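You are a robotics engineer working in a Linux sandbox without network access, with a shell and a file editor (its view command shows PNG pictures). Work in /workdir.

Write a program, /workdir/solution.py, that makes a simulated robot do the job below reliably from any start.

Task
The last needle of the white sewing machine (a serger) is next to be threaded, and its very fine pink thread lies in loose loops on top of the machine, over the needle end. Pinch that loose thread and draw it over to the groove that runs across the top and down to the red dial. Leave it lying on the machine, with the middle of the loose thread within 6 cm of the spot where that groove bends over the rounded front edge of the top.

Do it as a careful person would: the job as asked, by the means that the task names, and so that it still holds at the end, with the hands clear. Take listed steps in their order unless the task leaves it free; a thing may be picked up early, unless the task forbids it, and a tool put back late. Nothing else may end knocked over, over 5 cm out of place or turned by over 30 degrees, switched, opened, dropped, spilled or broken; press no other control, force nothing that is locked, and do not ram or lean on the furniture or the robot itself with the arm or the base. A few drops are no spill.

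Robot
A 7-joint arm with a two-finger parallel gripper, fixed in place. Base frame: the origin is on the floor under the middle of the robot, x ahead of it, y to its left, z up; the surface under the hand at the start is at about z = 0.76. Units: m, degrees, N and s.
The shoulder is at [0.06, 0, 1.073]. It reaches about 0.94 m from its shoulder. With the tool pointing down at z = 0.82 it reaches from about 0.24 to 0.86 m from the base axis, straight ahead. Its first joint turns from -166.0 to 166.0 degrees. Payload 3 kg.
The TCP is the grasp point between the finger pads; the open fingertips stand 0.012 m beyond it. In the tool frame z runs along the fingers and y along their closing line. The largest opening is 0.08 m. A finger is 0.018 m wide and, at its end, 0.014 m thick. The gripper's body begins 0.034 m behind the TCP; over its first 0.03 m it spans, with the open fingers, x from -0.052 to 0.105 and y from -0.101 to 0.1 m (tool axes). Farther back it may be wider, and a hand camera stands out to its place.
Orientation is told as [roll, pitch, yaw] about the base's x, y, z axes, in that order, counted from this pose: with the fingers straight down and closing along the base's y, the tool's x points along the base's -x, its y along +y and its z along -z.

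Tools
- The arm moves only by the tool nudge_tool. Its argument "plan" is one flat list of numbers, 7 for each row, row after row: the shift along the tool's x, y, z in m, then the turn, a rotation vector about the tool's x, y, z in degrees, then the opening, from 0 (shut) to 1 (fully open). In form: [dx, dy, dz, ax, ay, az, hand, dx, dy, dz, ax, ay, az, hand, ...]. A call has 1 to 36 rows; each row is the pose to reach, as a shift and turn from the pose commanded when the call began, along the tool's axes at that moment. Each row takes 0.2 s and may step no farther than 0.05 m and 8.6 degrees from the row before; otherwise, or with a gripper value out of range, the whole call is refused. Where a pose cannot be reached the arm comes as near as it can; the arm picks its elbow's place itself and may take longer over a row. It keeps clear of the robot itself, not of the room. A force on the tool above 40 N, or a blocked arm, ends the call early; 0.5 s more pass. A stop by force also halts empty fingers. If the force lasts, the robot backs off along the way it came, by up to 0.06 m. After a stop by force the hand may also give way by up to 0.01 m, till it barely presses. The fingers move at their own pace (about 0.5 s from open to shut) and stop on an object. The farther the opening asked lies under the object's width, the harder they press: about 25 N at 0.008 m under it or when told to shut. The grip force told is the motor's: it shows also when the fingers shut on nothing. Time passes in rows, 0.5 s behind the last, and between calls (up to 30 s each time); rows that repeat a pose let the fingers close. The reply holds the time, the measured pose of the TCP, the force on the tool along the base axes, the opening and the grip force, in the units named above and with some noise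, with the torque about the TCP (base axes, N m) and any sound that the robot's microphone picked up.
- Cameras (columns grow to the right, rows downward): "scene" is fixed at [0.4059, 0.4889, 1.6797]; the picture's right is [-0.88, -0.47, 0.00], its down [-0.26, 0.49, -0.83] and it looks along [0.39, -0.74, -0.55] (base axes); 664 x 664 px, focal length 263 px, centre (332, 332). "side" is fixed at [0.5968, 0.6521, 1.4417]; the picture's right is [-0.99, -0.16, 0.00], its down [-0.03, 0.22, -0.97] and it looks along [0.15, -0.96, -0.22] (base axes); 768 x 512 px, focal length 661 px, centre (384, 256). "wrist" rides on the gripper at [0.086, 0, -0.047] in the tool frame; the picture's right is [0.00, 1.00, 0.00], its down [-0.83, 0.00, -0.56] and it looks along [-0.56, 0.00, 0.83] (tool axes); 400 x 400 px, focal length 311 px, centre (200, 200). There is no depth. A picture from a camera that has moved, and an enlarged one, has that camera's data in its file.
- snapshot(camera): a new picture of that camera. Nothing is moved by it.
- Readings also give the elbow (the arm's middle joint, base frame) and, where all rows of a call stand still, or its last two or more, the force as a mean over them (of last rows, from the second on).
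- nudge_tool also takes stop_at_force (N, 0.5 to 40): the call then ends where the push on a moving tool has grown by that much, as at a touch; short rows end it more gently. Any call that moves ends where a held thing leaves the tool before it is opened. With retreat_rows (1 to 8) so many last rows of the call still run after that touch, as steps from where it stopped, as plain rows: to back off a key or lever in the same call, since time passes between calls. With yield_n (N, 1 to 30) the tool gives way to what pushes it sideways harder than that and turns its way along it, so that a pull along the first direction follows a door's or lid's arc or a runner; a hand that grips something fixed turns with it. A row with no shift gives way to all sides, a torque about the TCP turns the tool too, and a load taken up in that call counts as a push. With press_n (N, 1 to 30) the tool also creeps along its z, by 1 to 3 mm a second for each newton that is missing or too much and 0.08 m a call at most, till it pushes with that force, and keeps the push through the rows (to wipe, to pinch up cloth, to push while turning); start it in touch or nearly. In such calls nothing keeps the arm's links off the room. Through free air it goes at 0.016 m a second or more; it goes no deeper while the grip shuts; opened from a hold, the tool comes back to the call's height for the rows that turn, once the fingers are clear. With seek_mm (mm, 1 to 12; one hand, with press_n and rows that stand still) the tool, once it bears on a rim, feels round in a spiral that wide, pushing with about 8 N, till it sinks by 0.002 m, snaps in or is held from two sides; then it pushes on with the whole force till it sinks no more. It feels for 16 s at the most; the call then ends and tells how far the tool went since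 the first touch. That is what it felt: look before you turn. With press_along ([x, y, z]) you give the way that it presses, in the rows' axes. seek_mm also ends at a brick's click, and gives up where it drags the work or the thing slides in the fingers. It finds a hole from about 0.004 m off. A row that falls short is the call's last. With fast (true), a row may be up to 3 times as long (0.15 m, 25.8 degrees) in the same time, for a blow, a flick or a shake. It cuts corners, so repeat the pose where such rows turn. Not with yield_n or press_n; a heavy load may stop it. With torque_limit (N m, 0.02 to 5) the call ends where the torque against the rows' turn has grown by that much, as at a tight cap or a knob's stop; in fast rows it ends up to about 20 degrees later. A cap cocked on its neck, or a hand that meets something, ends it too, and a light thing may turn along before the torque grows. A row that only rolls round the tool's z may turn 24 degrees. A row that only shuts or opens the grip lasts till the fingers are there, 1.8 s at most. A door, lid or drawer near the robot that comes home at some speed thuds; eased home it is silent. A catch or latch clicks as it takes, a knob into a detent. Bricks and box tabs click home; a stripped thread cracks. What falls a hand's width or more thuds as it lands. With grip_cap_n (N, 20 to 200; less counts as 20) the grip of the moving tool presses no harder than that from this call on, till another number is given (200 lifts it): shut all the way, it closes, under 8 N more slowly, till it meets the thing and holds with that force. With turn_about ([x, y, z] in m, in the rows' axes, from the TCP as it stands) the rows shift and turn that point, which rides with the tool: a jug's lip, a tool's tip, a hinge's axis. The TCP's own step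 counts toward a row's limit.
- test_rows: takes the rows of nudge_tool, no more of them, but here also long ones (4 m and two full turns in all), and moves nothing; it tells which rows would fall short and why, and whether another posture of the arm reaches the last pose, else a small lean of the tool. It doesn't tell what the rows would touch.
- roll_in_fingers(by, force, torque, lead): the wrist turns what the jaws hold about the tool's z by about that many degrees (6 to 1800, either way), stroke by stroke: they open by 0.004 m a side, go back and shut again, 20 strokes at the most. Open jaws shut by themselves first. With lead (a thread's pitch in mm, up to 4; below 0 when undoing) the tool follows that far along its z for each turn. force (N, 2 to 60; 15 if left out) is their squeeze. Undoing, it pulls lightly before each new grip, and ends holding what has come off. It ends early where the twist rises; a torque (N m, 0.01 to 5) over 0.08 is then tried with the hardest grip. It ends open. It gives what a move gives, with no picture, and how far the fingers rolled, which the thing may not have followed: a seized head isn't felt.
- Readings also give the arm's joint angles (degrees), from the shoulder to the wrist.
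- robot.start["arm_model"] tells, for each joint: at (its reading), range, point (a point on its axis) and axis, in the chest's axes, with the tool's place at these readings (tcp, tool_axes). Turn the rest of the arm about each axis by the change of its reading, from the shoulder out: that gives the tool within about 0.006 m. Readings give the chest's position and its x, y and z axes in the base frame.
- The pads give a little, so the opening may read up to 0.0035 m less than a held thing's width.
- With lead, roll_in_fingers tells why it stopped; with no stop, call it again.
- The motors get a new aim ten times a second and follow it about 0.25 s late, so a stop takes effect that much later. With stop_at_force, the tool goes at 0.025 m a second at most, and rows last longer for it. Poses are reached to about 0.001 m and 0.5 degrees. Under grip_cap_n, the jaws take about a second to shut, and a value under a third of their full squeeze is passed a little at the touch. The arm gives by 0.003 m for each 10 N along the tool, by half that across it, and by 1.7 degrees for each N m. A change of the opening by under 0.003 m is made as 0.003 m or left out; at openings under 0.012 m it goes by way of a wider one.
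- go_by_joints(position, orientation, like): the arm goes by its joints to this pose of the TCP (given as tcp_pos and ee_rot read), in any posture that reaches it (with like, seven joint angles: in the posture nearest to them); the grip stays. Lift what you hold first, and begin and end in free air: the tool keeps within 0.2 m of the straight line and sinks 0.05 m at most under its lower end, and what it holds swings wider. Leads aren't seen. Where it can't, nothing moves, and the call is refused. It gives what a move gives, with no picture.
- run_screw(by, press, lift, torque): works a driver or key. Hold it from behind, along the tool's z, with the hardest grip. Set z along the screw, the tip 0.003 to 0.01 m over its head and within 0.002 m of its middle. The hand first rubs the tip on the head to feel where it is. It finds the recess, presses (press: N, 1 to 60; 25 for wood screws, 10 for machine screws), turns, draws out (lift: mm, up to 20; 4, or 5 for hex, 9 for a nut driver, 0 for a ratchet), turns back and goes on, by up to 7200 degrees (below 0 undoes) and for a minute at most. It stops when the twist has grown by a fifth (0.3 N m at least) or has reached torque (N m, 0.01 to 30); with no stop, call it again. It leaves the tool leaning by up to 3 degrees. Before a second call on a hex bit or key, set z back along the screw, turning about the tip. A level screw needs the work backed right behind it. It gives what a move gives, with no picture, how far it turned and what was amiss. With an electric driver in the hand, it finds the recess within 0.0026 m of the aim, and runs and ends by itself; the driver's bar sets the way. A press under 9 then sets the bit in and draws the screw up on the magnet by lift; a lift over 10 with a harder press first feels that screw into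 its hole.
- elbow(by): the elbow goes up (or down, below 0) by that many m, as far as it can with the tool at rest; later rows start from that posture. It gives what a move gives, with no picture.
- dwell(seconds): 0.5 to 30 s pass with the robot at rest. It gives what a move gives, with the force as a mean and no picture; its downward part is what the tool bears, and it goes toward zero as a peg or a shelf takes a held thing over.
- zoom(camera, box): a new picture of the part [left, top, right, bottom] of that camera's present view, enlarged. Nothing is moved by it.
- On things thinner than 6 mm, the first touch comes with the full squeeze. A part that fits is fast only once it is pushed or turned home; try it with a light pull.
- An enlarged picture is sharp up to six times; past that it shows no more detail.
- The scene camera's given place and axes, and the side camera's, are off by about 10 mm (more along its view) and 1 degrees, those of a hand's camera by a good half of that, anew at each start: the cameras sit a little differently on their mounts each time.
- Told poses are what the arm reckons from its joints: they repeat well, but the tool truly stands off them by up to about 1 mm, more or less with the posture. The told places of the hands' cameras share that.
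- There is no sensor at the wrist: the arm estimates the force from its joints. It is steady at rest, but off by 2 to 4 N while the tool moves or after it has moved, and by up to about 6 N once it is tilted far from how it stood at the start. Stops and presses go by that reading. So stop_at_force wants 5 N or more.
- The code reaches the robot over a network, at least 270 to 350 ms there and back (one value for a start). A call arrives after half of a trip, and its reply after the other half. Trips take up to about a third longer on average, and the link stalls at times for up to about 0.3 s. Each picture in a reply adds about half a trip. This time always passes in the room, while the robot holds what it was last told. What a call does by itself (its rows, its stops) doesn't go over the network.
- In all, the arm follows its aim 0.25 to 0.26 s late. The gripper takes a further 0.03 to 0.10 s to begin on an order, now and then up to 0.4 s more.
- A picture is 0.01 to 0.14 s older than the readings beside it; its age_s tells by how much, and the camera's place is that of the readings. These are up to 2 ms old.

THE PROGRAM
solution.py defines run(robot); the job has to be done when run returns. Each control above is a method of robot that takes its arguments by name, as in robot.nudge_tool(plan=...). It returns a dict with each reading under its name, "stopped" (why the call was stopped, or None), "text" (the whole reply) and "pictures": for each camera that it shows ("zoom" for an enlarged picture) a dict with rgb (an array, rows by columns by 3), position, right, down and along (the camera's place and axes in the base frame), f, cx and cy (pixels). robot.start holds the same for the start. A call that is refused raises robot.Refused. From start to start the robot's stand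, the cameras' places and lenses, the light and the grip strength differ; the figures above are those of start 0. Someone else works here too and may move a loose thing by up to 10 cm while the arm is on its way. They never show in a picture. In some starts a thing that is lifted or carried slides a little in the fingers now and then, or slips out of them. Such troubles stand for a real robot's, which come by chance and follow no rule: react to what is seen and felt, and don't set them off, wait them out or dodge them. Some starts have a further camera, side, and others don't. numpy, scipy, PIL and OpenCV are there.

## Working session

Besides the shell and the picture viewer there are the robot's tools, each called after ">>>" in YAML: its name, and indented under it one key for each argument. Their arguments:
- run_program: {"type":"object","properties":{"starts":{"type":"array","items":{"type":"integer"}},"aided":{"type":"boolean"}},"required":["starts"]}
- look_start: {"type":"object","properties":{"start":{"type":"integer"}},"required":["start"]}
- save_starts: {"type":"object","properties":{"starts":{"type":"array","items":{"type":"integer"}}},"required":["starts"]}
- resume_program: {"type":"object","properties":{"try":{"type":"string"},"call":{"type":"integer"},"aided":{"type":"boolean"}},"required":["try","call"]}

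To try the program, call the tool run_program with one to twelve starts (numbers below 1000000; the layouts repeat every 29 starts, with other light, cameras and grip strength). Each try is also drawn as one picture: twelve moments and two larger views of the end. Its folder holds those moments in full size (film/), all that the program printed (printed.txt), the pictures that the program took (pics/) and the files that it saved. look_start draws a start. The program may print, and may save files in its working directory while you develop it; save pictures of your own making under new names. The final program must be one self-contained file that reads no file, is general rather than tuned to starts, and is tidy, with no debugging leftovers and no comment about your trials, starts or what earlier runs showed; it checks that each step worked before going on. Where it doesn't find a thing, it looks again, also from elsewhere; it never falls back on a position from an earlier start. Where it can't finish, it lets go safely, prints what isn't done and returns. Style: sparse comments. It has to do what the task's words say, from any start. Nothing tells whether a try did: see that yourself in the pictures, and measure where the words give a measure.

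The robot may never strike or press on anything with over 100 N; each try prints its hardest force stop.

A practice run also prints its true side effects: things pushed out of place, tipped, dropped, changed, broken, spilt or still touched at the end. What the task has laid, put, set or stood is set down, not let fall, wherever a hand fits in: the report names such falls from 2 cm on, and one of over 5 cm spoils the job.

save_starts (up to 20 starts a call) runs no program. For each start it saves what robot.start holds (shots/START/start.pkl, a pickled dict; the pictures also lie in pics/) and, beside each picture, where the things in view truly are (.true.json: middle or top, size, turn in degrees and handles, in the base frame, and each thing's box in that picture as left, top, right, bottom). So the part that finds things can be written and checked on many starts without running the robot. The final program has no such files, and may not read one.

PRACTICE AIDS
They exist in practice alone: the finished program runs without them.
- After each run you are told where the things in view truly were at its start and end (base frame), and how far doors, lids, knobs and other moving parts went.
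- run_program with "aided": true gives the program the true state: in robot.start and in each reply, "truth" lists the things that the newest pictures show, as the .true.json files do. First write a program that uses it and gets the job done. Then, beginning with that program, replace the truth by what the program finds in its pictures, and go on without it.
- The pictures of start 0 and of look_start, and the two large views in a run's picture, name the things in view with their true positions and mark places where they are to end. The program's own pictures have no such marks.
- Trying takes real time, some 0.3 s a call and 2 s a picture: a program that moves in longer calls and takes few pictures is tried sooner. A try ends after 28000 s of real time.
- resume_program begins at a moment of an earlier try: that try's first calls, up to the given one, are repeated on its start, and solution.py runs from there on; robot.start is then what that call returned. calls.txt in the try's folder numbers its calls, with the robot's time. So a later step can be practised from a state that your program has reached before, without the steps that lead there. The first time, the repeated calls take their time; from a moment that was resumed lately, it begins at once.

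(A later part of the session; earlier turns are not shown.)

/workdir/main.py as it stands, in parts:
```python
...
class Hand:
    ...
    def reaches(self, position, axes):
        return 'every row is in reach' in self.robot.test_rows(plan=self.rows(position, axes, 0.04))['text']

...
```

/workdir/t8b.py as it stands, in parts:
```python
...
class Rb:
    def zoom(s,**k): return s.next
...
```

>>> run_program:
  starts: [2101,3202,4303,5404,6505,7606,8707,9808,10909,12010,13111,14212]

```text
start 2101: the program ran to its end; ended at 44 s after 29 calls; force stops 0; side effects: none; picture: runs/038_start2101/film.png
truly, at the start (base frame, m): pink thread middle [0.767, 0.105, 1.075]; serger middle [0.796, -0.002, 1.005], turned -90.0 degrees
truly, at the end (base frame, m): pink thread middle [0.762, 0.023, 1.075]; serger middle [0.796, -0.002, 1.005], turned -90.0 degrees; red tension dial middle [0.691, 0.028, 1.026], turned to -0.0 degrees (shut -60.0, open 60.0); green tension dial middle [0.691, 0.002, 1.026], turned to -0.0 degrees (shut -60.0, open 60.0); yellow tension dial middle [0.691, -0.025, 1.026], turned to -0.0 degrees (shut -60.0, open 60.0); mast thread middle [0.862, 0.012, 1.158]; blue tension dial middle [0.691, -0.051, 1.026], turned to -0.0 degrees (shut -60.0, open 60.0); mast thread middle [0.862, -0.033, 1.158]; needle air button middle [0.696, 0.16, 0.983], slid to -0.0 (shut 0.0, open 0.003); mast thread middle [0.862, -0.079, 1.158]; foot pressure dial middle [0.758, 0.207, 1.018], turned to 0.0 degrees (shut -60.0, open 60.0); mast thread middle [0.862, -0.125, 1.158]; feed thread middle [0.923, 0.01, 1.066]; feed thread middle [0.926, -0.055, 1.066]; presser foot middle [0.739, 0.114, 0.887], slid to -0.0001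 (shut -0.001, open 0.005); looper fine-tuning knob middle [0.749, 0.015, 0.878], turned to -0.0 degrees (shut -90.0, open 50.0)
truly, parts that move: green tension dial turns from -60 (shut) to 60 (open) degrees: -0 at the start, -0 to -0 on the way, -0 at the end; yellow tension dial turns from -60 (shut) to 60 (open) degrees: -0 at the start, -0 to -0 on the way, -0 at the end; red tension dial turns from -60 (shut) to 60 (open) degrees: -0 at the start, -0 to -0 on the way, -0 at the end; blue tension dial turns from -60 (shut) to 60 (open) degrees: -0 at the start, -0 to -0 on the way, -0 at the end; needle air button slides from 0 (shut) to 3 (open) mm: -0 at the start, -0 to -0 on the way, -0 at the end; foot pressure dial turns from -60 (shut) to 60 (open) degrees: -0 at the start, -0 to -0 on the way, 0 at the end; presser foot slides from -1 (shut) to 5 (open) mm: -0 at the start, -0.1 to -0 on the way, -0.1 at the end; foot lever turns from -8 (shut) to 36 (open) degrees: -0 at the start, -0.6 to -0 on the way, -0.6 at the end
Done: the middle of the thread lies 3.7 cm from the bend of the groove.

start 3202: the program ran to its end; ended at 41 s after 27 calls; force stops 0; side effects: none; picture: runs/038_start3202/film.png
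truly, at the start (base frame, m): pink thread middle [0.817, 0.005, 1.075]; serger middle [0.845, -0.102, 1.005], turned -90.0 degrees
truly, at the end (base frame, m): pink thread middle [0.811, -0.07, 1.075]; serger middle [0.845, -0.102, 1.005], turned -90.0 degrees; red tension dial middle [0.741, -0.072, 1.026], turned to -0.0 degrees (shut -60.0, open 60.0); green tension dial middle [0.741, -0.099, 1.026], turned to -0.0 degrees (shut -60.0, open 60.0); mast thread middle [0.912, -0.088, 1.158]; yellow tension dial middle [0.741, -0.125, 1.026], turned to -0.0 degrees (shut -60.0, open 60.0); blue tension dial middle [0.741, -0.151, 1.026], turned to -0.0 degrees (shut -60.0, open 60.0); mast thread middle [0.912, -0.134, 1.158]; needle air button middle [0.746, 0.06, 0.983], slid to -0.0 (shut 0.0, open 0.003); foot pressure dial middle [0.808, 0.107, 1.018], turned to -0.0 degrees (shut -60.0, open 60.0); mast thread middle [0.912, -0.179, 1.158]; mast thread middle [0.912, -0.225, 1.158]; feed thread middle [0.973, -0.09, 1.066]; feed thread middle [0.976, -0.155, 1.066]; presser foot middle [0.789, 0.014, 0.887], slid to -0.0001 (shut -0.001, open 0.005); looper fine-tuning knob middle [0.799, -0.085, 0.878], turned to -0.0 degrees (shut -90.0, open 50.0)
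truly, parts that move: red tension dial turns from -60 (shut) to 60 (open) degrees: -0 at the start, -0 to -0 on the way, -0 at the end; green tension dial turns from -60 (shut) to 60 (open) degrees: -0 at the start, -0 to -0 on the way, -0 at the end; yellow tension dial turns from -60 (shut) to 60 (open) degrees: -0 at the start, -0 to -0 on the way, -0 at the end; blue tension dial turns from -60 (shut) to 60 (open) degrees: -0 at the start, -0 to -0 on the way, -0 at the end; needle air button slides from 0 (shut) to 3 (open) mm: -0 at the start, -0 to -0 on the way, -0 at the end; foot pressure dial turns from -60 (shut) to 60 (open) degrees: -0 at the start, -0 to -0 on the way, -0 at the end; presser foot slides from -1 (shut) to 5 (open) mm: -0 at the start, -0.1 to -0 on the way, -0.1 at the end; foot lever turns from -8 (shut) to 36 (open) degrees: -0 at the start, -0.6 to -0 on the way, -0.6 at the end
Done: the middle of the thread lies 3.8 cm from the bend of the groove.

start 4303: the program ran to its end; ended at 41 s after 27 calls; force stops 0; side effects: none; picture: runs/038_start4303/film.png
truly, at the start (base frame, m): pink thread middle [0.767, 0.055, 1.075]; serger middle [0.795, -0.052, 1.005], turned -90.0 degrees
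truly, at the end (base frame, m): pink thread middle [0.759, -0.028, 1.072]; serger middle [0.795, -0.052, 1.005], turned -90.0 degrees; red tension dial middle [0.691, -0.022, 1.026], turned to 0.0 degrees (shut -60.0, open 60.0); green tension dial middle [0.691, -0.049, 1.026], turned to 0.0 degrees (shut -60.0, open 60.0); mast thread middle [0.862, -0.038, 1.158]; yellow tension dial middle [0.691, -0.075, 1.026], turned to 0.0 degrees (shut -60.0, open 60.0); blue tension dial middle [0.691, -0.101, 1.026], turned to 0.0 degrees (shut -60.0, open 60.0); mast thread middle [0.862, -0.084, 1.158]; needle air button middle [0.696, 0.11, 0.983], slid to -0.0 (shut 0.0, open 0.003); foot pressure dial middle [0.758, 0.157, 1.018], turned to 0.0 degrees (shut -60.0, open 60.0); mast thread middle [0.862, -0.129, 1.158]; mast thread middle [0.862, -0.175, 1.158]; feed thread middle [0.923, -0.04, 1.066]; feed thread middle [0.926, -0.105, 1.066]; presser foot middle [0.739, 0.064, 0.887], slid to -0.0001 (shut -0.001, open 0.005); looper fine-tuning knob middle [0.749, -0.035, 0.878], turned to 0.0 degrees (shut -90.0, open 50.0)
truly, parts that move: red tension dial turns from -60 (shut) to 60 (open) degrees: -0 at the start, -0 to -0 on the way, 0 at the end; green tension dial turns from -60 (shut) to 60 (open) degrees: -0 at the start, -0 to -0 on the way, 0 at the end; yellow tension dial turns from -60 (shut) to 60 (open) degrees: -0 at the start, -0 to -0 on the way, 0 at the end; blue tension dial turns from -60 (shut) to 60 (open) degrees: -0 at the start, -0 to -0 on the way, 0 at the end; needle air button slides from 0 (shut) to 3 (open) mm: -0 at the start, -0 to -0 on the way, -0 at the end; foot pressure dial turns from -60 (shut) to 60 (open) degrees: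 -0 at the start, -0 to -0 on the way, 0 at the end; stitch width dial turns from -60 (shut) to 60 (open) degrees: 0 at the start, 0 to 0 on the way, -0 at the end; presser foot slides from -1 (shut) to 5 (open) mm: -0 at the start, -0.1 to -0 on the way, -0.1 at the end
Done: the middle of the thread lies 3.5 cm from the bend of the groove.

start 5404: the program ran to its end; ended at 41 s after 27 calls; force stops 0; side effects: none; picture: runs/038_start5404/film.png
truly, at the start (base frame, m): pink thread middle [0.767, 0.105, 1.075]; serger middle [0.796, -0.002, 1.005], turned -90.0 degrees
truly, at the end (base frame, m): pink thread middle [0.761, 0.024, 1.075]; serger middle [0.796, -0.002, 1.005], turned -90.0 degrees; red tension dial middle [0.691, 0.028, 1.026], turned to -0.0 degrees (shut -60.0, open 60.0); green tension dial middle [0.691, 0.002, 1.026], turned to -0.0 degrees (shut -60.0, open 60.0); yellow tension dial middle [0.691, -0.025, 1.026], turned to -0.0 degrees (shut -60.0, open 60.0); mast thread middle [0.862, 0.012, 1.158]; blue tension dial middle [0.691, -0.051, 1.026], turned to -0.0 degrees (shut -60.0, open 60.0); mast thread middle [0.862, -0.033, 1.158]; needle air button middle [0.696, 0.16, 0.983], slid to -0.0 (shut 0.0, open 0.003); foot pressure dial middle [0.758, 0.207, 1.018], turned to -0.0 degrees (shut -60.0, open 60.0); mast thread middle [0.862, -0.079, 1.158]; mast thread middle [0.862, -0.125, 1.158]; feed thread middle [0.923, 0.01, 1.066]; feed thread middle [0.926, -0.055, 1.066]; presser foot middle [0.739, 0.114, 0.887], slid to -0.0001 (shut -0.001, open 0.005); looper fine-tuning knob middle [0.749, 0.015, 0.878], turned to -0.0 degrees (shut -90.0, open 50.0)
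truly, parts that move: red tension dial turns from -60 (shut) to 60 (open) degrees: -0 at the start, -0 to -0 on the way, -0 at the end; green tension dial turns from -60 (shut) to 60 (open) degrees: -0 at the start, -0 to -0 on the way, -0 at the end; yellow tension dial turns from -60 (shut) to 60 (open) degrees: -0 at the start, -0 to -0 on the way, -0 at the end; blue tension dial turns from -60 (shut) to 60 (open) degrees: -0 at the start, -0 to -0 on the way, -0 at the end; needle air button slides from 0 (shut) to 3 (open) mm: -0 at the start, -0 to -0 on the way, -0 at the end; foot pressure dial turns from -60 (shut) to 60 (open) degrees: -0 at the start, -0 to -0 on the way, -0 at the end; stitch width dial turns from -60 (shut) to 60 (open) degrees: 0 at the start, 0 to 0 on the way, 0 at the end; presser foot slides from -1 (shut) to 5 (open) mm: -0 at the start, -0.1 to -0 on the way, -0.1 at the end
Done: the middle of the thread lies 3.5 cm from the bend of the groove.

start 6505: the program ran to its end; ended at 74 s after 45 calls; force stops 0; side effects: none; picture: runs/038_start6505/film.png
truly, at the start (base frame, m): pink thread middle [0.817, 0.005, 1.075]; serger middle [0.846, -0.102, 1.005], turned -90.0 degrees
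truly, at the end (base frame, m): pink thread middle [0.81, -0.066, 1.075]; serger middle [0.846, -0.102, 1.005], turned -90.0 degrees; red tension dial middle [0.741, -0.072, 1.026], turned to 0.0 degrees (shut -60.0, open 60.0); green tension dial middle [0.741, -0.098, 1.026], turned to 0.0 degrees (shut -60.0, open 60.0); yellow tension dial middle [0.741, -0.125, 1.026], turned to 0.0 degrees (shut -60.0, open 60.0); mast thread middle [0.912, -0.088, 1.158]; blue tension dial middle [0.741, -0.151, 1.026], turned to 0.0 degrees (shut -60.0, open 60.0); mast thread middle [0.912, -0.133, 1.158]; needle air button middle [0.746, 0.06, 0.983], slid to -0.0 (shut 0.0, open 0.003); foot pressure dial middle [0.808, 0.107, 1.018], turned to -0.0 degrees (shut -60.0, open 60.0); mast thread middle [0.912, -0.179, 1.158]; mast thread middle [0.912, -0.225, 1.158]; feed thread middle [0.973, -0.09, 1.066]; feed thread middle [0.976, -0.155, 1.066]; presser foot middle [0.789, 0.014, 0.887], slid to -0.0001 (shut -0.001, open 0.005); looper fine-tuning knob middle [0.799, -0.085, 0.878], turned to 0.0 degrees (shut -90.0, open 50.0)
truly, parts that move: red tension dial turns from -60 (shut) to 60 (open) degrees: -0 at the start, -0 to -0 on the way, 0 at the end; green tension dial turns from -60 (shut) to 60 (open) degrees: -0 at the start, -0 to -0 on the way, 0 at the end; yellow tension dial turns from -60 (shut) to 60 (open) degrees: -0 at the start, -0 to -0 on the way, 0 at the end; blue tension dial turns from -60 (shut) to 60 (open) degrees: -0 at the start, -0 to -0 on the way, 0 at the end; needle air button slides from 0 (shut) to 3 (open) mm: -0 at the start, -0 to -0 on the way, -0 at the end; foot pressure dial turns from -60 (shut) to 60 (open) degrees: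 -0 at the start, -0 to -0 on the way, -0 at the end; stitch width dial turns from -60 (shut) to 60 (open) degrees: 0 at the start, 0 to 0 on the way, 0 at the end; presser foot slides from -1 (shut) to 5 (open) mm: -0 at the start, -0.1 to -0 on the way, -0.1 at the end
Done: the middle of the thread lies 3.9 cm from the bend of the groove.

start 7606: the program ran to its end; ended at 75 s after 45 calls; force stops 0; side effects: none; picture: runs/038_start7606/film.png
truly, at the start (base frame, m): pink thread middle [0.767, 0.055, 1.075]; serger middle [0.796, -0.052, 1.005], turned -90.0 degrees
truly, at the end (base frame, m): pink thread middle [0.756, -0.023, 1.075]; serger middle [0.796, -0.052, 1.005], turned -90.0 degrees; red tension dial middle [0.691, -0.022, 1.026], turned to 0.0 degrees (shut -60.0, open 60.0); green tension dial middle [0.691, -0.048, 1.026], turned to 0.0 degrees (shut -60.0, open 60.0); yellow tension dial middle [0.691, -0.075, 1.026], turned to 0.0 degrees (shut -60.0, open 60.0); mast thread middle [0.862, -0.038, 1.158]; blue tension dial middle [0.691, -0.101, 1.026], turned to 0.0 degrees (shut -60.0, open 60.0); mast thread middle [0.862, -0.083, 1.158]; needle air button middle [0.696, 0.11, 0.983], slid to -0.0 (shut 0.0, open 0.003); foot pressure dial middle [0.758, 0.157, 1.018], turned to -0.0 degrees (shut -60.0, open 60.0); mast thread middle [0.862, -0.129, 1.158]; mast thread middle [0.862, -0.175, 1.158]; feed thread middle [0.923, -0.04, 1.066]; feed thread middle [0.926, -0.105, 1.066]; presser foot middle [0.739, 0.064, 0.887], slid to -0.0002 (shut -0.001, open 0.005); looper fine-tuning knob middle [0.749, -0.035, 0.878], turned to 0.0 degrees (shut -90.0, open 50.0)
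truly, parts that move: red tension dial turns from -60 (shut) to 60 (open) degrees: -0 at the start, -0 to -0 on the way, 0 at the end; green tension dial turns from -60 (shut) to 60 (open) degrees: -0 at the start, -0 to -0 on the way, 0 at the end; yellow tension dial turns from -60 (shut) to 60 (open) degrees: -0 at the start, -0 to -0 on the way, 0 at the end; blue tension dial turns from -60 (shut) to 60 (open) degrees: -0 at the start, -0 to -0 on the way, 0 at the end; needle air button slides from 0 (shut) to 3 (open) mm: -0 at the start, -0 to -0 on the way, -0 at the end; foot pressure dial turns from -60 (shut) to 60 (open) degrees: -0 at the start, -0 to -0 on the way, -0 at the end; presser foot slides from -1 (shut) to 5 (open) mm: -0 at the start, -0.2 to -0 on the way, -0.2 at the end; foot lever turns from -8 (shut) to 36 (open) degrees: -0 at the start, -0.9 to -0 on the way, -0.9 at the end
Done: the middle of the thread lies 2.7 cm from the bend of the groove.

start 8707: the program ran to its end; ended at 43 s after 27 calls; force stops 0; side effects: none; picture: runs/038_start8707/film.png
truly, at the start (base frame, m): pink thread middle [0.767, 0.105, 1.075]; serger middle [0.796, -0.002, 1.005], turned -90.0 degrees
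truly, at the end (base frame, m): pink thread middle [0.761, 0.026, 1.075]; serger middle [0.796, -0.002, 1.005], turned -90.0 degrees; red tension dial middle [0.691, 0.028, 1.026], turned to 0.0 degrees (shut -60.0, open 60.0); green tension dial middle [0.691, 0.002, 1.026], turned to 0.0 degrees (shut -60.0, open 60.0); yellow tension dial middle [0.691, -0.025, 1.026], turned to 0.0 degrees (shut -60.0, open 60.0); mast thread middle [0.862, 0.012, 1.158]; blue tension dial middle [0.691, -0.051, 1.026], turned to 0.0 degrees (shut -60.0, open 60.0); mast thread middle [0.862, -0.033, 1.158]; needle air button middle [0.696, 0.16, 0.983], slid to -0.0 (shut 0.0, open 0.003); foot pressure dial middle [0.758, 0.207, 1.018], turned to 0.0 degrees (shut -60.0, open 60.0); mast thread middle [0.862, -0.079, 1.158]; mast thread middle [0.862, -0.125, 1.158]; feed thread middle [0.923, 0.01, 1.066]; feed thread middle [0.926, -0.055, 1.066]; presser foot middle [0.739, 0.114, 0.887], slid to -0.0001 (shut -0.001, open 0.005); feed dog middle [0.72, 0.115, 0.869], slid to 0.0 (shut -0.003, open 0.003)
truly, parts that move: red tension dial turns from -60 (shut) to 60 (open) degrees: -0 at the start, -0 to -0 on the way, 0 at the end; green tension dial turns from -60 (shut) to 60 (open) degrees: -0 at the start, -0 to -0 on the way, 0 at the end; yellow tension dial turns from -60 (shut) to 60 (open) degrees: -0 at the start, -0 to -0 on the way, 0 at the end; blue tension dial turns from -60 (shut) to 60 (open) degrees: -0 at the start, -0 to -0 on the way, 0 at the end; needle air button slides from 0 (shut) to 3 (open) mm: -0 at the start, -0 to -0 on the way, -0 at the end; foot pressure dial turns from -60 (shut) to 60 (open) degrees: -0 at the start, -0 to -0 on the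 way, 0 at the end; stitch width dial turns from -60 (shut) to 60 (open) degrees: 0 at the start, 0 to 0 on the way, -0 at the end; presser foot slides from -1 (shut) to 5 (open) mm: -0 at the start, -0.1 to -0 on the way, -0.1 at the end
Done: the middle of the thread lies 3.5 cm from the bend of the groove.

start 9808: the program ran to its end; ended at 44 s after 27 calls; force stops 0; side effects: none; picture: runs/038_start9808/film.png
truly, at the start (base frame, m): pink thread middle [0.817, 0.005, 1.075]; serger middle [0.846, -0.102, 1.005], turned -90.0 degrees
truly, at the end (base frame, m): pink thread middle [0.802, -0.074, 1.075]; serger middle [0.846, -0.102, 1.005], turned -90.0 degrees; red tension dial middle [0.741, -0.072, 1.026], turned to 0.0 degrees (shut -60.0, open 60.0); green tension dial middle [0.741, -0.098, 1.026], turned to 0.0 degrees (shut -60.0, open 60.0); mast thread middle [0.912, -0.088, 1.158]; yellow tension dial middle [0.741, -0.125, 1.026], turned to 0.0 degrees (shut -60.0, open 60.0); blue tension dial middle [0.741, -0.151, 1.026], turned to 0.0 degrees (shut -60.0, open 60.0); mast thread middle [0.912, -0.133, 1.158]; needle air button middle [0.746, 0.06, 0.983], slid to -0.0 (shut 0.0, open 0.003); foot pressure dial middle [0.808, 0.107, 1.018], turned to 0.0 degrees (shut -60.0, open 60.0); mast thread middle [0.912, -0.179, 1.158]; mast thread middle [0.912, -0.225, 1.158]; feed thread middle [0.973, -0.09, 1.066]; feed thread middle [0.976, -0.155, 1.066]; presser foot middle [0.789, 0.014, 0.887], slid to -0.0001 (shut -0.001, open 0.005); feed dog middle [0.77, 0.015, 0.869], slid to 0.0 (shut -0.003, open 0.003)
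truly, parts that move: red tension dial turns from -60 (shut) to 60 (open) degrees: -0 at the start, -0 to -0 on the way, 0 at the end; green tension dial turns from -60 (shut) to 60 (open) degrees: -0 at the start, -0 to -0 on the way, 0 at the end; yellow tension dial turns from -60 (shut) to 60 (open) degrees: -0 at the start, -0 to -0 on the way, 0 at the end; blue tension dial turns from -60 (shut) to 60 (open) degrees: -0 at the start, -0 to -0 on the way, 0 at the end; needle air button slides from 0 (shut) to 3 (open) mm: -0 at the start, -0 to -0 on the way, -0 at the end; foot pressure dial turns from -60 (shut) to 60 (open) degrees: -0 at the start, -0 to -0 on the way, 0 at the end; stitch width dial turns from -60 (shut) to 60 (open) degrees: 0 at the start, 0 to 0 on the way, -0 at the end; presser foot slides from -1 (shut) to 5 (open) mm: -0 at the start, -0.1 to -0 on the way, -0.1 at the end
Done: the middle of the thread lies 2.2 cm from the bend of the groove.

start 10909: the program ran to its end; ended at 43 s after 27 calls; force stops 0; side effects: none; picture: runs/038_start10909/film.png
truly, at the start (base frame, m): pink thread middle [0.767, 0.055, 1.075]; serger middle [0.795, -0.052, 1.005], turned -90.0 degrees
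truly, at the end (base frame, m): pink thread middle [0.758, -0.024, 1.075]; serger middle [0.795, -0.052, 1.005], turned -90.0 degrees; red tension dial middle [0.691, -0.022, 1.026], turned to 0.0 degrees (shut -60.0, open 60.0); green tension dial middle [0.691, -0.049, 1.026], turned to 0.0 degrees (shut -60.0, open 60.0); yellow tension dial middle [0.691, -0.075, 1.026], turned to 0.0 degrees (shut -60.0, open 60.0); mast thread middle [0.862, -0.038, 1.158]; blue tension dial middle [0.691, -0.101, 1.026], turned to 0.0 degrees (shut -60.0, open 60.0); mast thread middle [0.862, -0.084, 1.158]; needle air button middle [0.696, 0.11, 0.983], slid to -0.0 (shut 0.0, open 0.003); foot pressure dial middle [0.758, 0.157, 1.018], turned to 0.0 degrees (shut -60.0, open 60.0); mast thread middle [0.862, -0.129, 1.158]; mast thread middle [0.862, -0.175, 1.158]; feed thread middle [0.923, -0.04, 1.066]; feed thread middle [0.926, -0.105, 1.066]; presser foot middle [0.739, 0.064, 0.887], slid to -0.0001 (shut -0.001, open 0.005); feed dog middle [0.72, 0.065, 0.869], slid to 0.0 (shut -0.003, open 0.003)
truly, parts that move: red tension dial turns from -60 (shut) to 60 (open) degrees: -0 at the start, -0 to -0 on the way, 0 at the end; green tension dial turns from -60 (shut) to 60 (open) degrees: -0 at the start, -0 to -0 on the way, 0 at the end; yellow tension dial turns from -60 (shut) to 60 (open) degrees: -0 at the start, -0 to -0 on the way, 0 at the end; blue tension dial turns from -60 (shut) to 60 (open) degrees: -0 at the start, -0 to -0 on the way, 0 at the end; needle air button slides from 0 (shut) to 3 (open) mm: -0 at the start, -0 to -0 on the way, -0 at the end; foot pressure dial turns from -60 (shut) to 60 (open) degrees: -0 at the start, -0 to -0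 on the way, 0 at the end; presser foot slides from -1 (shut) to 5 (open) mm: -0 at the start, -0.1 to -0 on the way, -0.1 at the end; foot lever turns from -8 (shut) to 36 (open) degrees: -0 at the start, -0.7 to -0 on the way, -0.7 at the end
Done: the middle of the thread lies 3.5 cm from the bend of the groove.

start 12010: the program ran to its end; ended at 79 s after 47 calls; force stops 0; side effects: none; picture: runs/038_start12010/film.png
truly, at the start (base frame, m): pink thread middle [0.767, 0.105, 1.075]; serger middle [0.796, -0.002, 1.005], turned -90.0 degrees
truly, at the end (base frame, m): pink thread middle [0.758, 0.04, 1.075]; serger middle [0.796, -0.002, 1.005], turned -90.0 degrees; red tension dial middle [0.691, 0.028, 1.026], turned to 0.0 degrees (shut -60.0, open 60.0); green tension dial middle [0.691, 0.002, 1.026], turned to 0.0 degrees (shut -60.0, open 60.0); yellow tension dial middle [0.691, -0.025, 1.026], turned to 0.0 degrees (shut -60.0, open 60.0); mast thread middle [0.862, 0.012, 1.158]; blue tension dial middle [0.691, -0.051, 1.026], turned to 0.0 degrees (shut -60.0, open 60.0); mast thread middle [0.862, -0.033, 1.158]; needle air button middle [0.696, 0.16, 0.983], slid to -0.0 (shut 0.0, open 0.003); foot pressure dial middle [0.758, 0.207, 1.018], turned to -0.0 degrees (shut -60.0, open 60.0); mast thread middle [0.862, -0.079, 1.158]; mast thread middle [0.862, -0.125, 1.158]; feed thread middle [0.923, 0.01, 1.066]; feed thread middle [0.926, -0.055, 1.066]; presser foot middle [0.739, 0.114, 0.887], slid to -0.0002 (shut -0.001, open 0.005); looper fine-tuning knob middle [0.749, 0.015, 0.878], turned to 0.0 degrees (shut -90.0, open 50.0)
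truly, parts that move: red tension dial turns from -60 (shut) to 60 (open) degrees: -0 at the start, -0 to -0 on the way, 0 at the end; green tension dial turns from -60 (shut) to 60 (open) degrees: -0 at the start, -0 to -0 on the way, 0 at the end; yellow tension dial turns from -60 (shut) to 60 (open) degrees: -0 at the start, -0 to -0 on the way, 0 at the end; blue tension dial turns from -60 (shut) to 60 (open) degrees: -0 at the start, -0 to -0 on the way, 0 at the end; needle air button slides from 0 (shut) to 3 (open) mm: -0 at the start, -0 to -0 on the way, -0 at the end; foot pressure dial turns from -60 (shut) to 60 (open) degrees: -0 at the start, -0 to -0 on the way, -0 at the end; presser foot slides from -1 (shut) to 5 (open) mm: -0 at the start, -0.2 to -0 on the way, -0.2 at the end; foot lever turns from -8 (shut) to 36 (open) degrees: -0 at the start, -1.3 to -0 on the way, -1.3 at the end
Done: the middle of the thread lies 3.8 cm from the bend of the groove.

start 13111: the program ran to its end; ended at 45 s after 27 calls; force stops 0; side effects: none; picture: runs/038_start13111/film.png
truly, at the start (base frame, m): pink thread middle [0.817, 0.005, 1.075]; serger middle [0.845, -0.102, 1.005], turned -90.0 degrees
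truly, at the end (base frame, m): pink thread middle [0.809, -0.078, 1.074]; serger middle [0.845, -0.102, 1.005], turned -90.0 degrees; red tension dial middle [0.741, -0.072, 1.026], turned to -0.0 degrees (shut -60.0, open 60.0); green tension dial middle [0.741, -0.099, 1.026], turned to -0.0 degrees (shut -60.0, open 60.0); yellow tension dial middle [0.741, -0.125, 1.026], turned to -0.0 degrees (shut -60.0, open 60.0); mast thread middle [0.912, -0.088, 1.158]; blue tension dial middle [0.741, -0.151, 1.026], turned to -0.0 degrees (shut -60.0, open 60.0); mast thread middle [0.912, -0.134, 1.158]; needle air button middle [0.746, 0.06, 0.983], slid to -0.0 (shut 0.0, open 0.003); foot pressure dial middle [0.808, 0.107, 1.018], turned to 0.0 degrees (shut -60.0, open 60.0); mast thread middle [0.912, -0.179, 1.158]; mast thread middle [0.912, -0.225, 1.158]; feed thread middle [0.973, -0.09, 1.066]; feed thread middle [0.976, -0.155, 1.066]; presser foot middle [0.789, 0.014, 0.887], slid to -0.0001 (shut -0.001, open 0.005); looper fine-tuning knob middle [0.799, -0.085, 0.878], turned to -0.0 degrees (shut -90.0, open 50.0)
truly, parts that move: red tension dial turns from -60 (shut) to 60 (open) degrees: -0 at the start, -0 to -0 on the way, -0 at the end; green tension dial turns from -60 (shut) to 60 (open) degrees: -0 at the start, -0 to -0 on the way, -0 at the end; yellow tension dial turns from -60 (shut) to 60 (open) degrees: -0 at the start, -0 to -0 on the way, -0 at the end; blue tension dial turns from -60 (shut) to 60 (open) degrees: -0 at the start, -0 to -0 on the way, -0 at the end; needle air button slides from 0 (shut) to 3 (open) mm: -0 at the start, -0 to -0 on the way, -0 at the end; foot pressure dial turns from -60 (shut) to 60 (open)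 degrees: -0 at the start, -0 to -0 on the way, 0 at the end; stitch width dial turns from -60 (shut) to 60 (open) degrees: 0 at the start, 0 to 0 on the way, -0 at the end; presser foot slides from -1 (shut) to 5 (open) mm: -0 at the start, -0.1 to -0 on the way, -0.1 at the end
Done: the middle of the thread lies 3.5 cm from the bend of the groove.

start 14212: the program ran to its end; ended at 40 s after 27 calls; force stops 0; side effects: none; picture: runs/038_start14212/film.png
truly, at the start (base frame, m): pink thread middle [0.767, 0.055, 1.075]; serger middle [0.796, -0.052, 1.005], turned -90.0 degrees
truly, at the end (base frame, m): pink thread middle [0.756, -0.022, 1.075]; serger middle [0.796, -0.052, 1.005], turned -90.0 degrees; red tension dial middle [0.691, -0.022, 1.026], turned to 0.0 degrees (shut -60.0, open 60.0); green tension dial middle [0.691, -0.048, 1.026], turned to 0.0 degrees (shut -60.0, open 60.0); mast thread middle [0.862, -0.038, 1.158]; yellow tension dial middle [0.691, -0.075, 1.026], turned to 0.0 degrees (shut -60.0, open 60.0); blue tension dial middle [0.691, -0.101, 1.026], turned to 0.0 degrees (shut -60.0, open 60.0); mast thread middle [0.862, -0.083, 1.158]; needle air button middle [0.696, 0.11, 0.983], slid to -0.0 (shut 0.0, open 0.003); foot pressure dial middle [0.758, 0.157, 1.018], turned to 0.0 degrees (shut -60.0, open 60.0); mast thread middle [0.862, -0.175, 1.158]; needle bar middle [0.721, 0.062, 0.927], slid to 0.0 (shut 0.0, open 0.025); feed thread middle [0.923, -0.04, 1.066]; presser foot middle [0.739, 0.064, 0.887], slid to -0.0001 (shut -0.001, open 0.005); looper fine-tuning knob middle [0.749, -0.035, 0.878], turned to 0.0 degrees (shut -90.0, open 50.0); feed dog middle [0.72, 0.065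, 0.869], slid to 0.0 (shut -0.003, open 0.003)
truly, parts that move: red tension dial turns from -60 (shut) to 60 (open) degrees: -0 at the start, -0 to -0 on the way, 0 at the end; green tension dial turns from -60 (shut) to 60 (open) degrees: -0 at the start, -0 to -0 on the way, 0 at the end; yellow tension dial turns from -60 (shut) to 60 (open) degrees: -0 at the start, -0 to -0 on the way, 0 at the end; blue tension dial turns from -60 (shut) to 60 (open) degrees: -0 at the start, -0 to -0 on the way, 0 at the end; needle air button slides from 0 (shut) to 3 (open) mm: -0 at the start, -0 to -0 on the way, -0 at the end; foot pressure dial turns from -60 (shut) to 60 (open) degrees: -0 at the start, -0 to -0 on the way, 0 at the end; needle bar slides from 0 (shut) to 25 (open) mm: 0 at the start, 0 to 0 on the way, 0 at the end; stitch width dial turns from -60 (shut) to 60 (open) degrees: 0 at the start, 0 to 0 on the way, -0 at the end
Done: the middle of the thread lies 3.0 cm from the bend of the groove.
```

```bash
cd /workdir && for s in 6505 7606 12010 2101; do echo $s $(cut -d' ' -f4 runs/038_start$s/calls.txt | sed 's/nudge_tool/n/;s/zoom/Z/;s/test_rows/T/' | tr -d '\n'); done
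python3 - <<'EOF'
import glob,cv2,numpy as np
def tile(f,lab):
    im=cv2.resize(cv2.imread(f),(260,260),interpolation=cv2.INTER_AREA)
    im=np.clip(im.astype(float)*min(2.5,190/np.percentile(im,85)),0,255).astype(np.uint8)
    cv2.putText(im,lab,(4,14),0,0.5,(0,255,255),1); return im
rows=[]
for s in (6505,7606,12010):
    F=sorted(glob.glob(f'runs/038_start{s}/pics/*zoom.png'))[5:11]
    rows.append(np.hstack([tile(f,f'{s} {f[-12:-9]}') for f in F]))
F=sorted(glob.glob('runs/038_start4303/pics/*zoom.png')); F=F[-6:-3]+F[-3:][::-1]
rows.append(np.hstack([tile(f,f'4303 {f[-12:-9]}') for f in F]))
cv2.imwrite('pics/a.png',np.vstack(rows))
EOF
```

```text
6505 nZZnZZZTnnnnnnZnZnnnnnZZZTnnnnnnZnZnZnnnZnZZZ
7606 nZZnZZZTnnnnnnZnZnnnnnZZZTnnnnnnZnZnZnnnZnZZZ
12010 nZZnZZZTnnnnnnZnZnZnnnZnZZZTnnnnnnZnZnZnnnZnZZZ
2101 nsnapshotnZZnZZZTnnnnnnZnZnZnnnZnZZZ
```

View /workdir/pics/a.png

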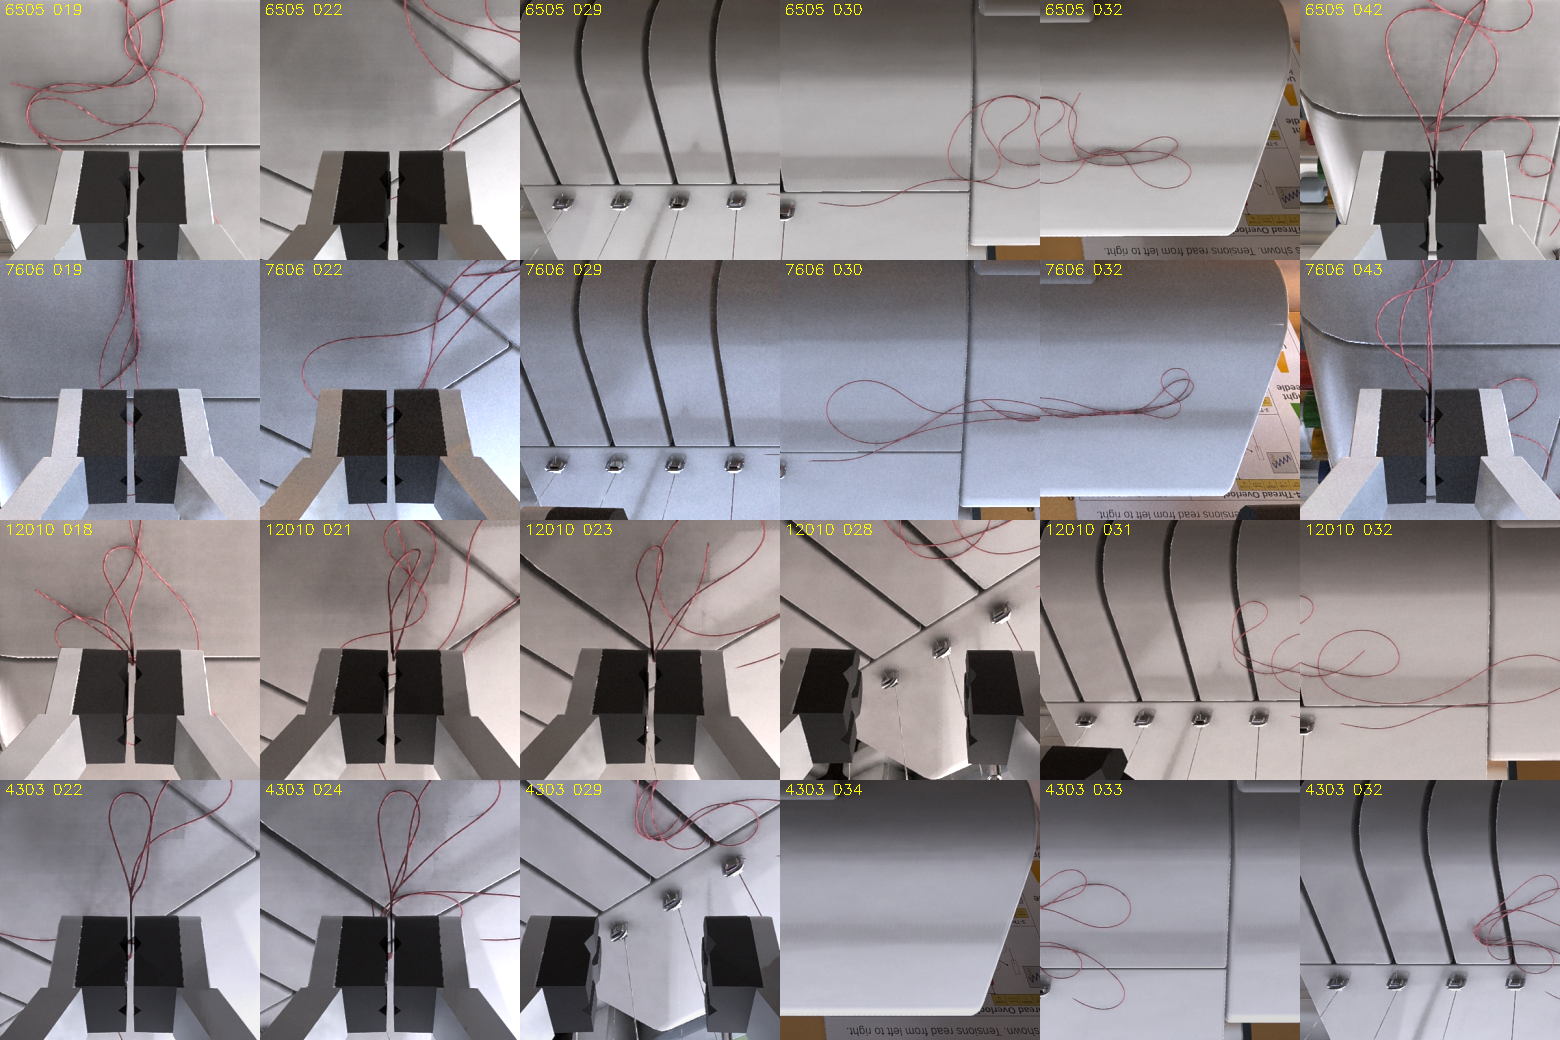

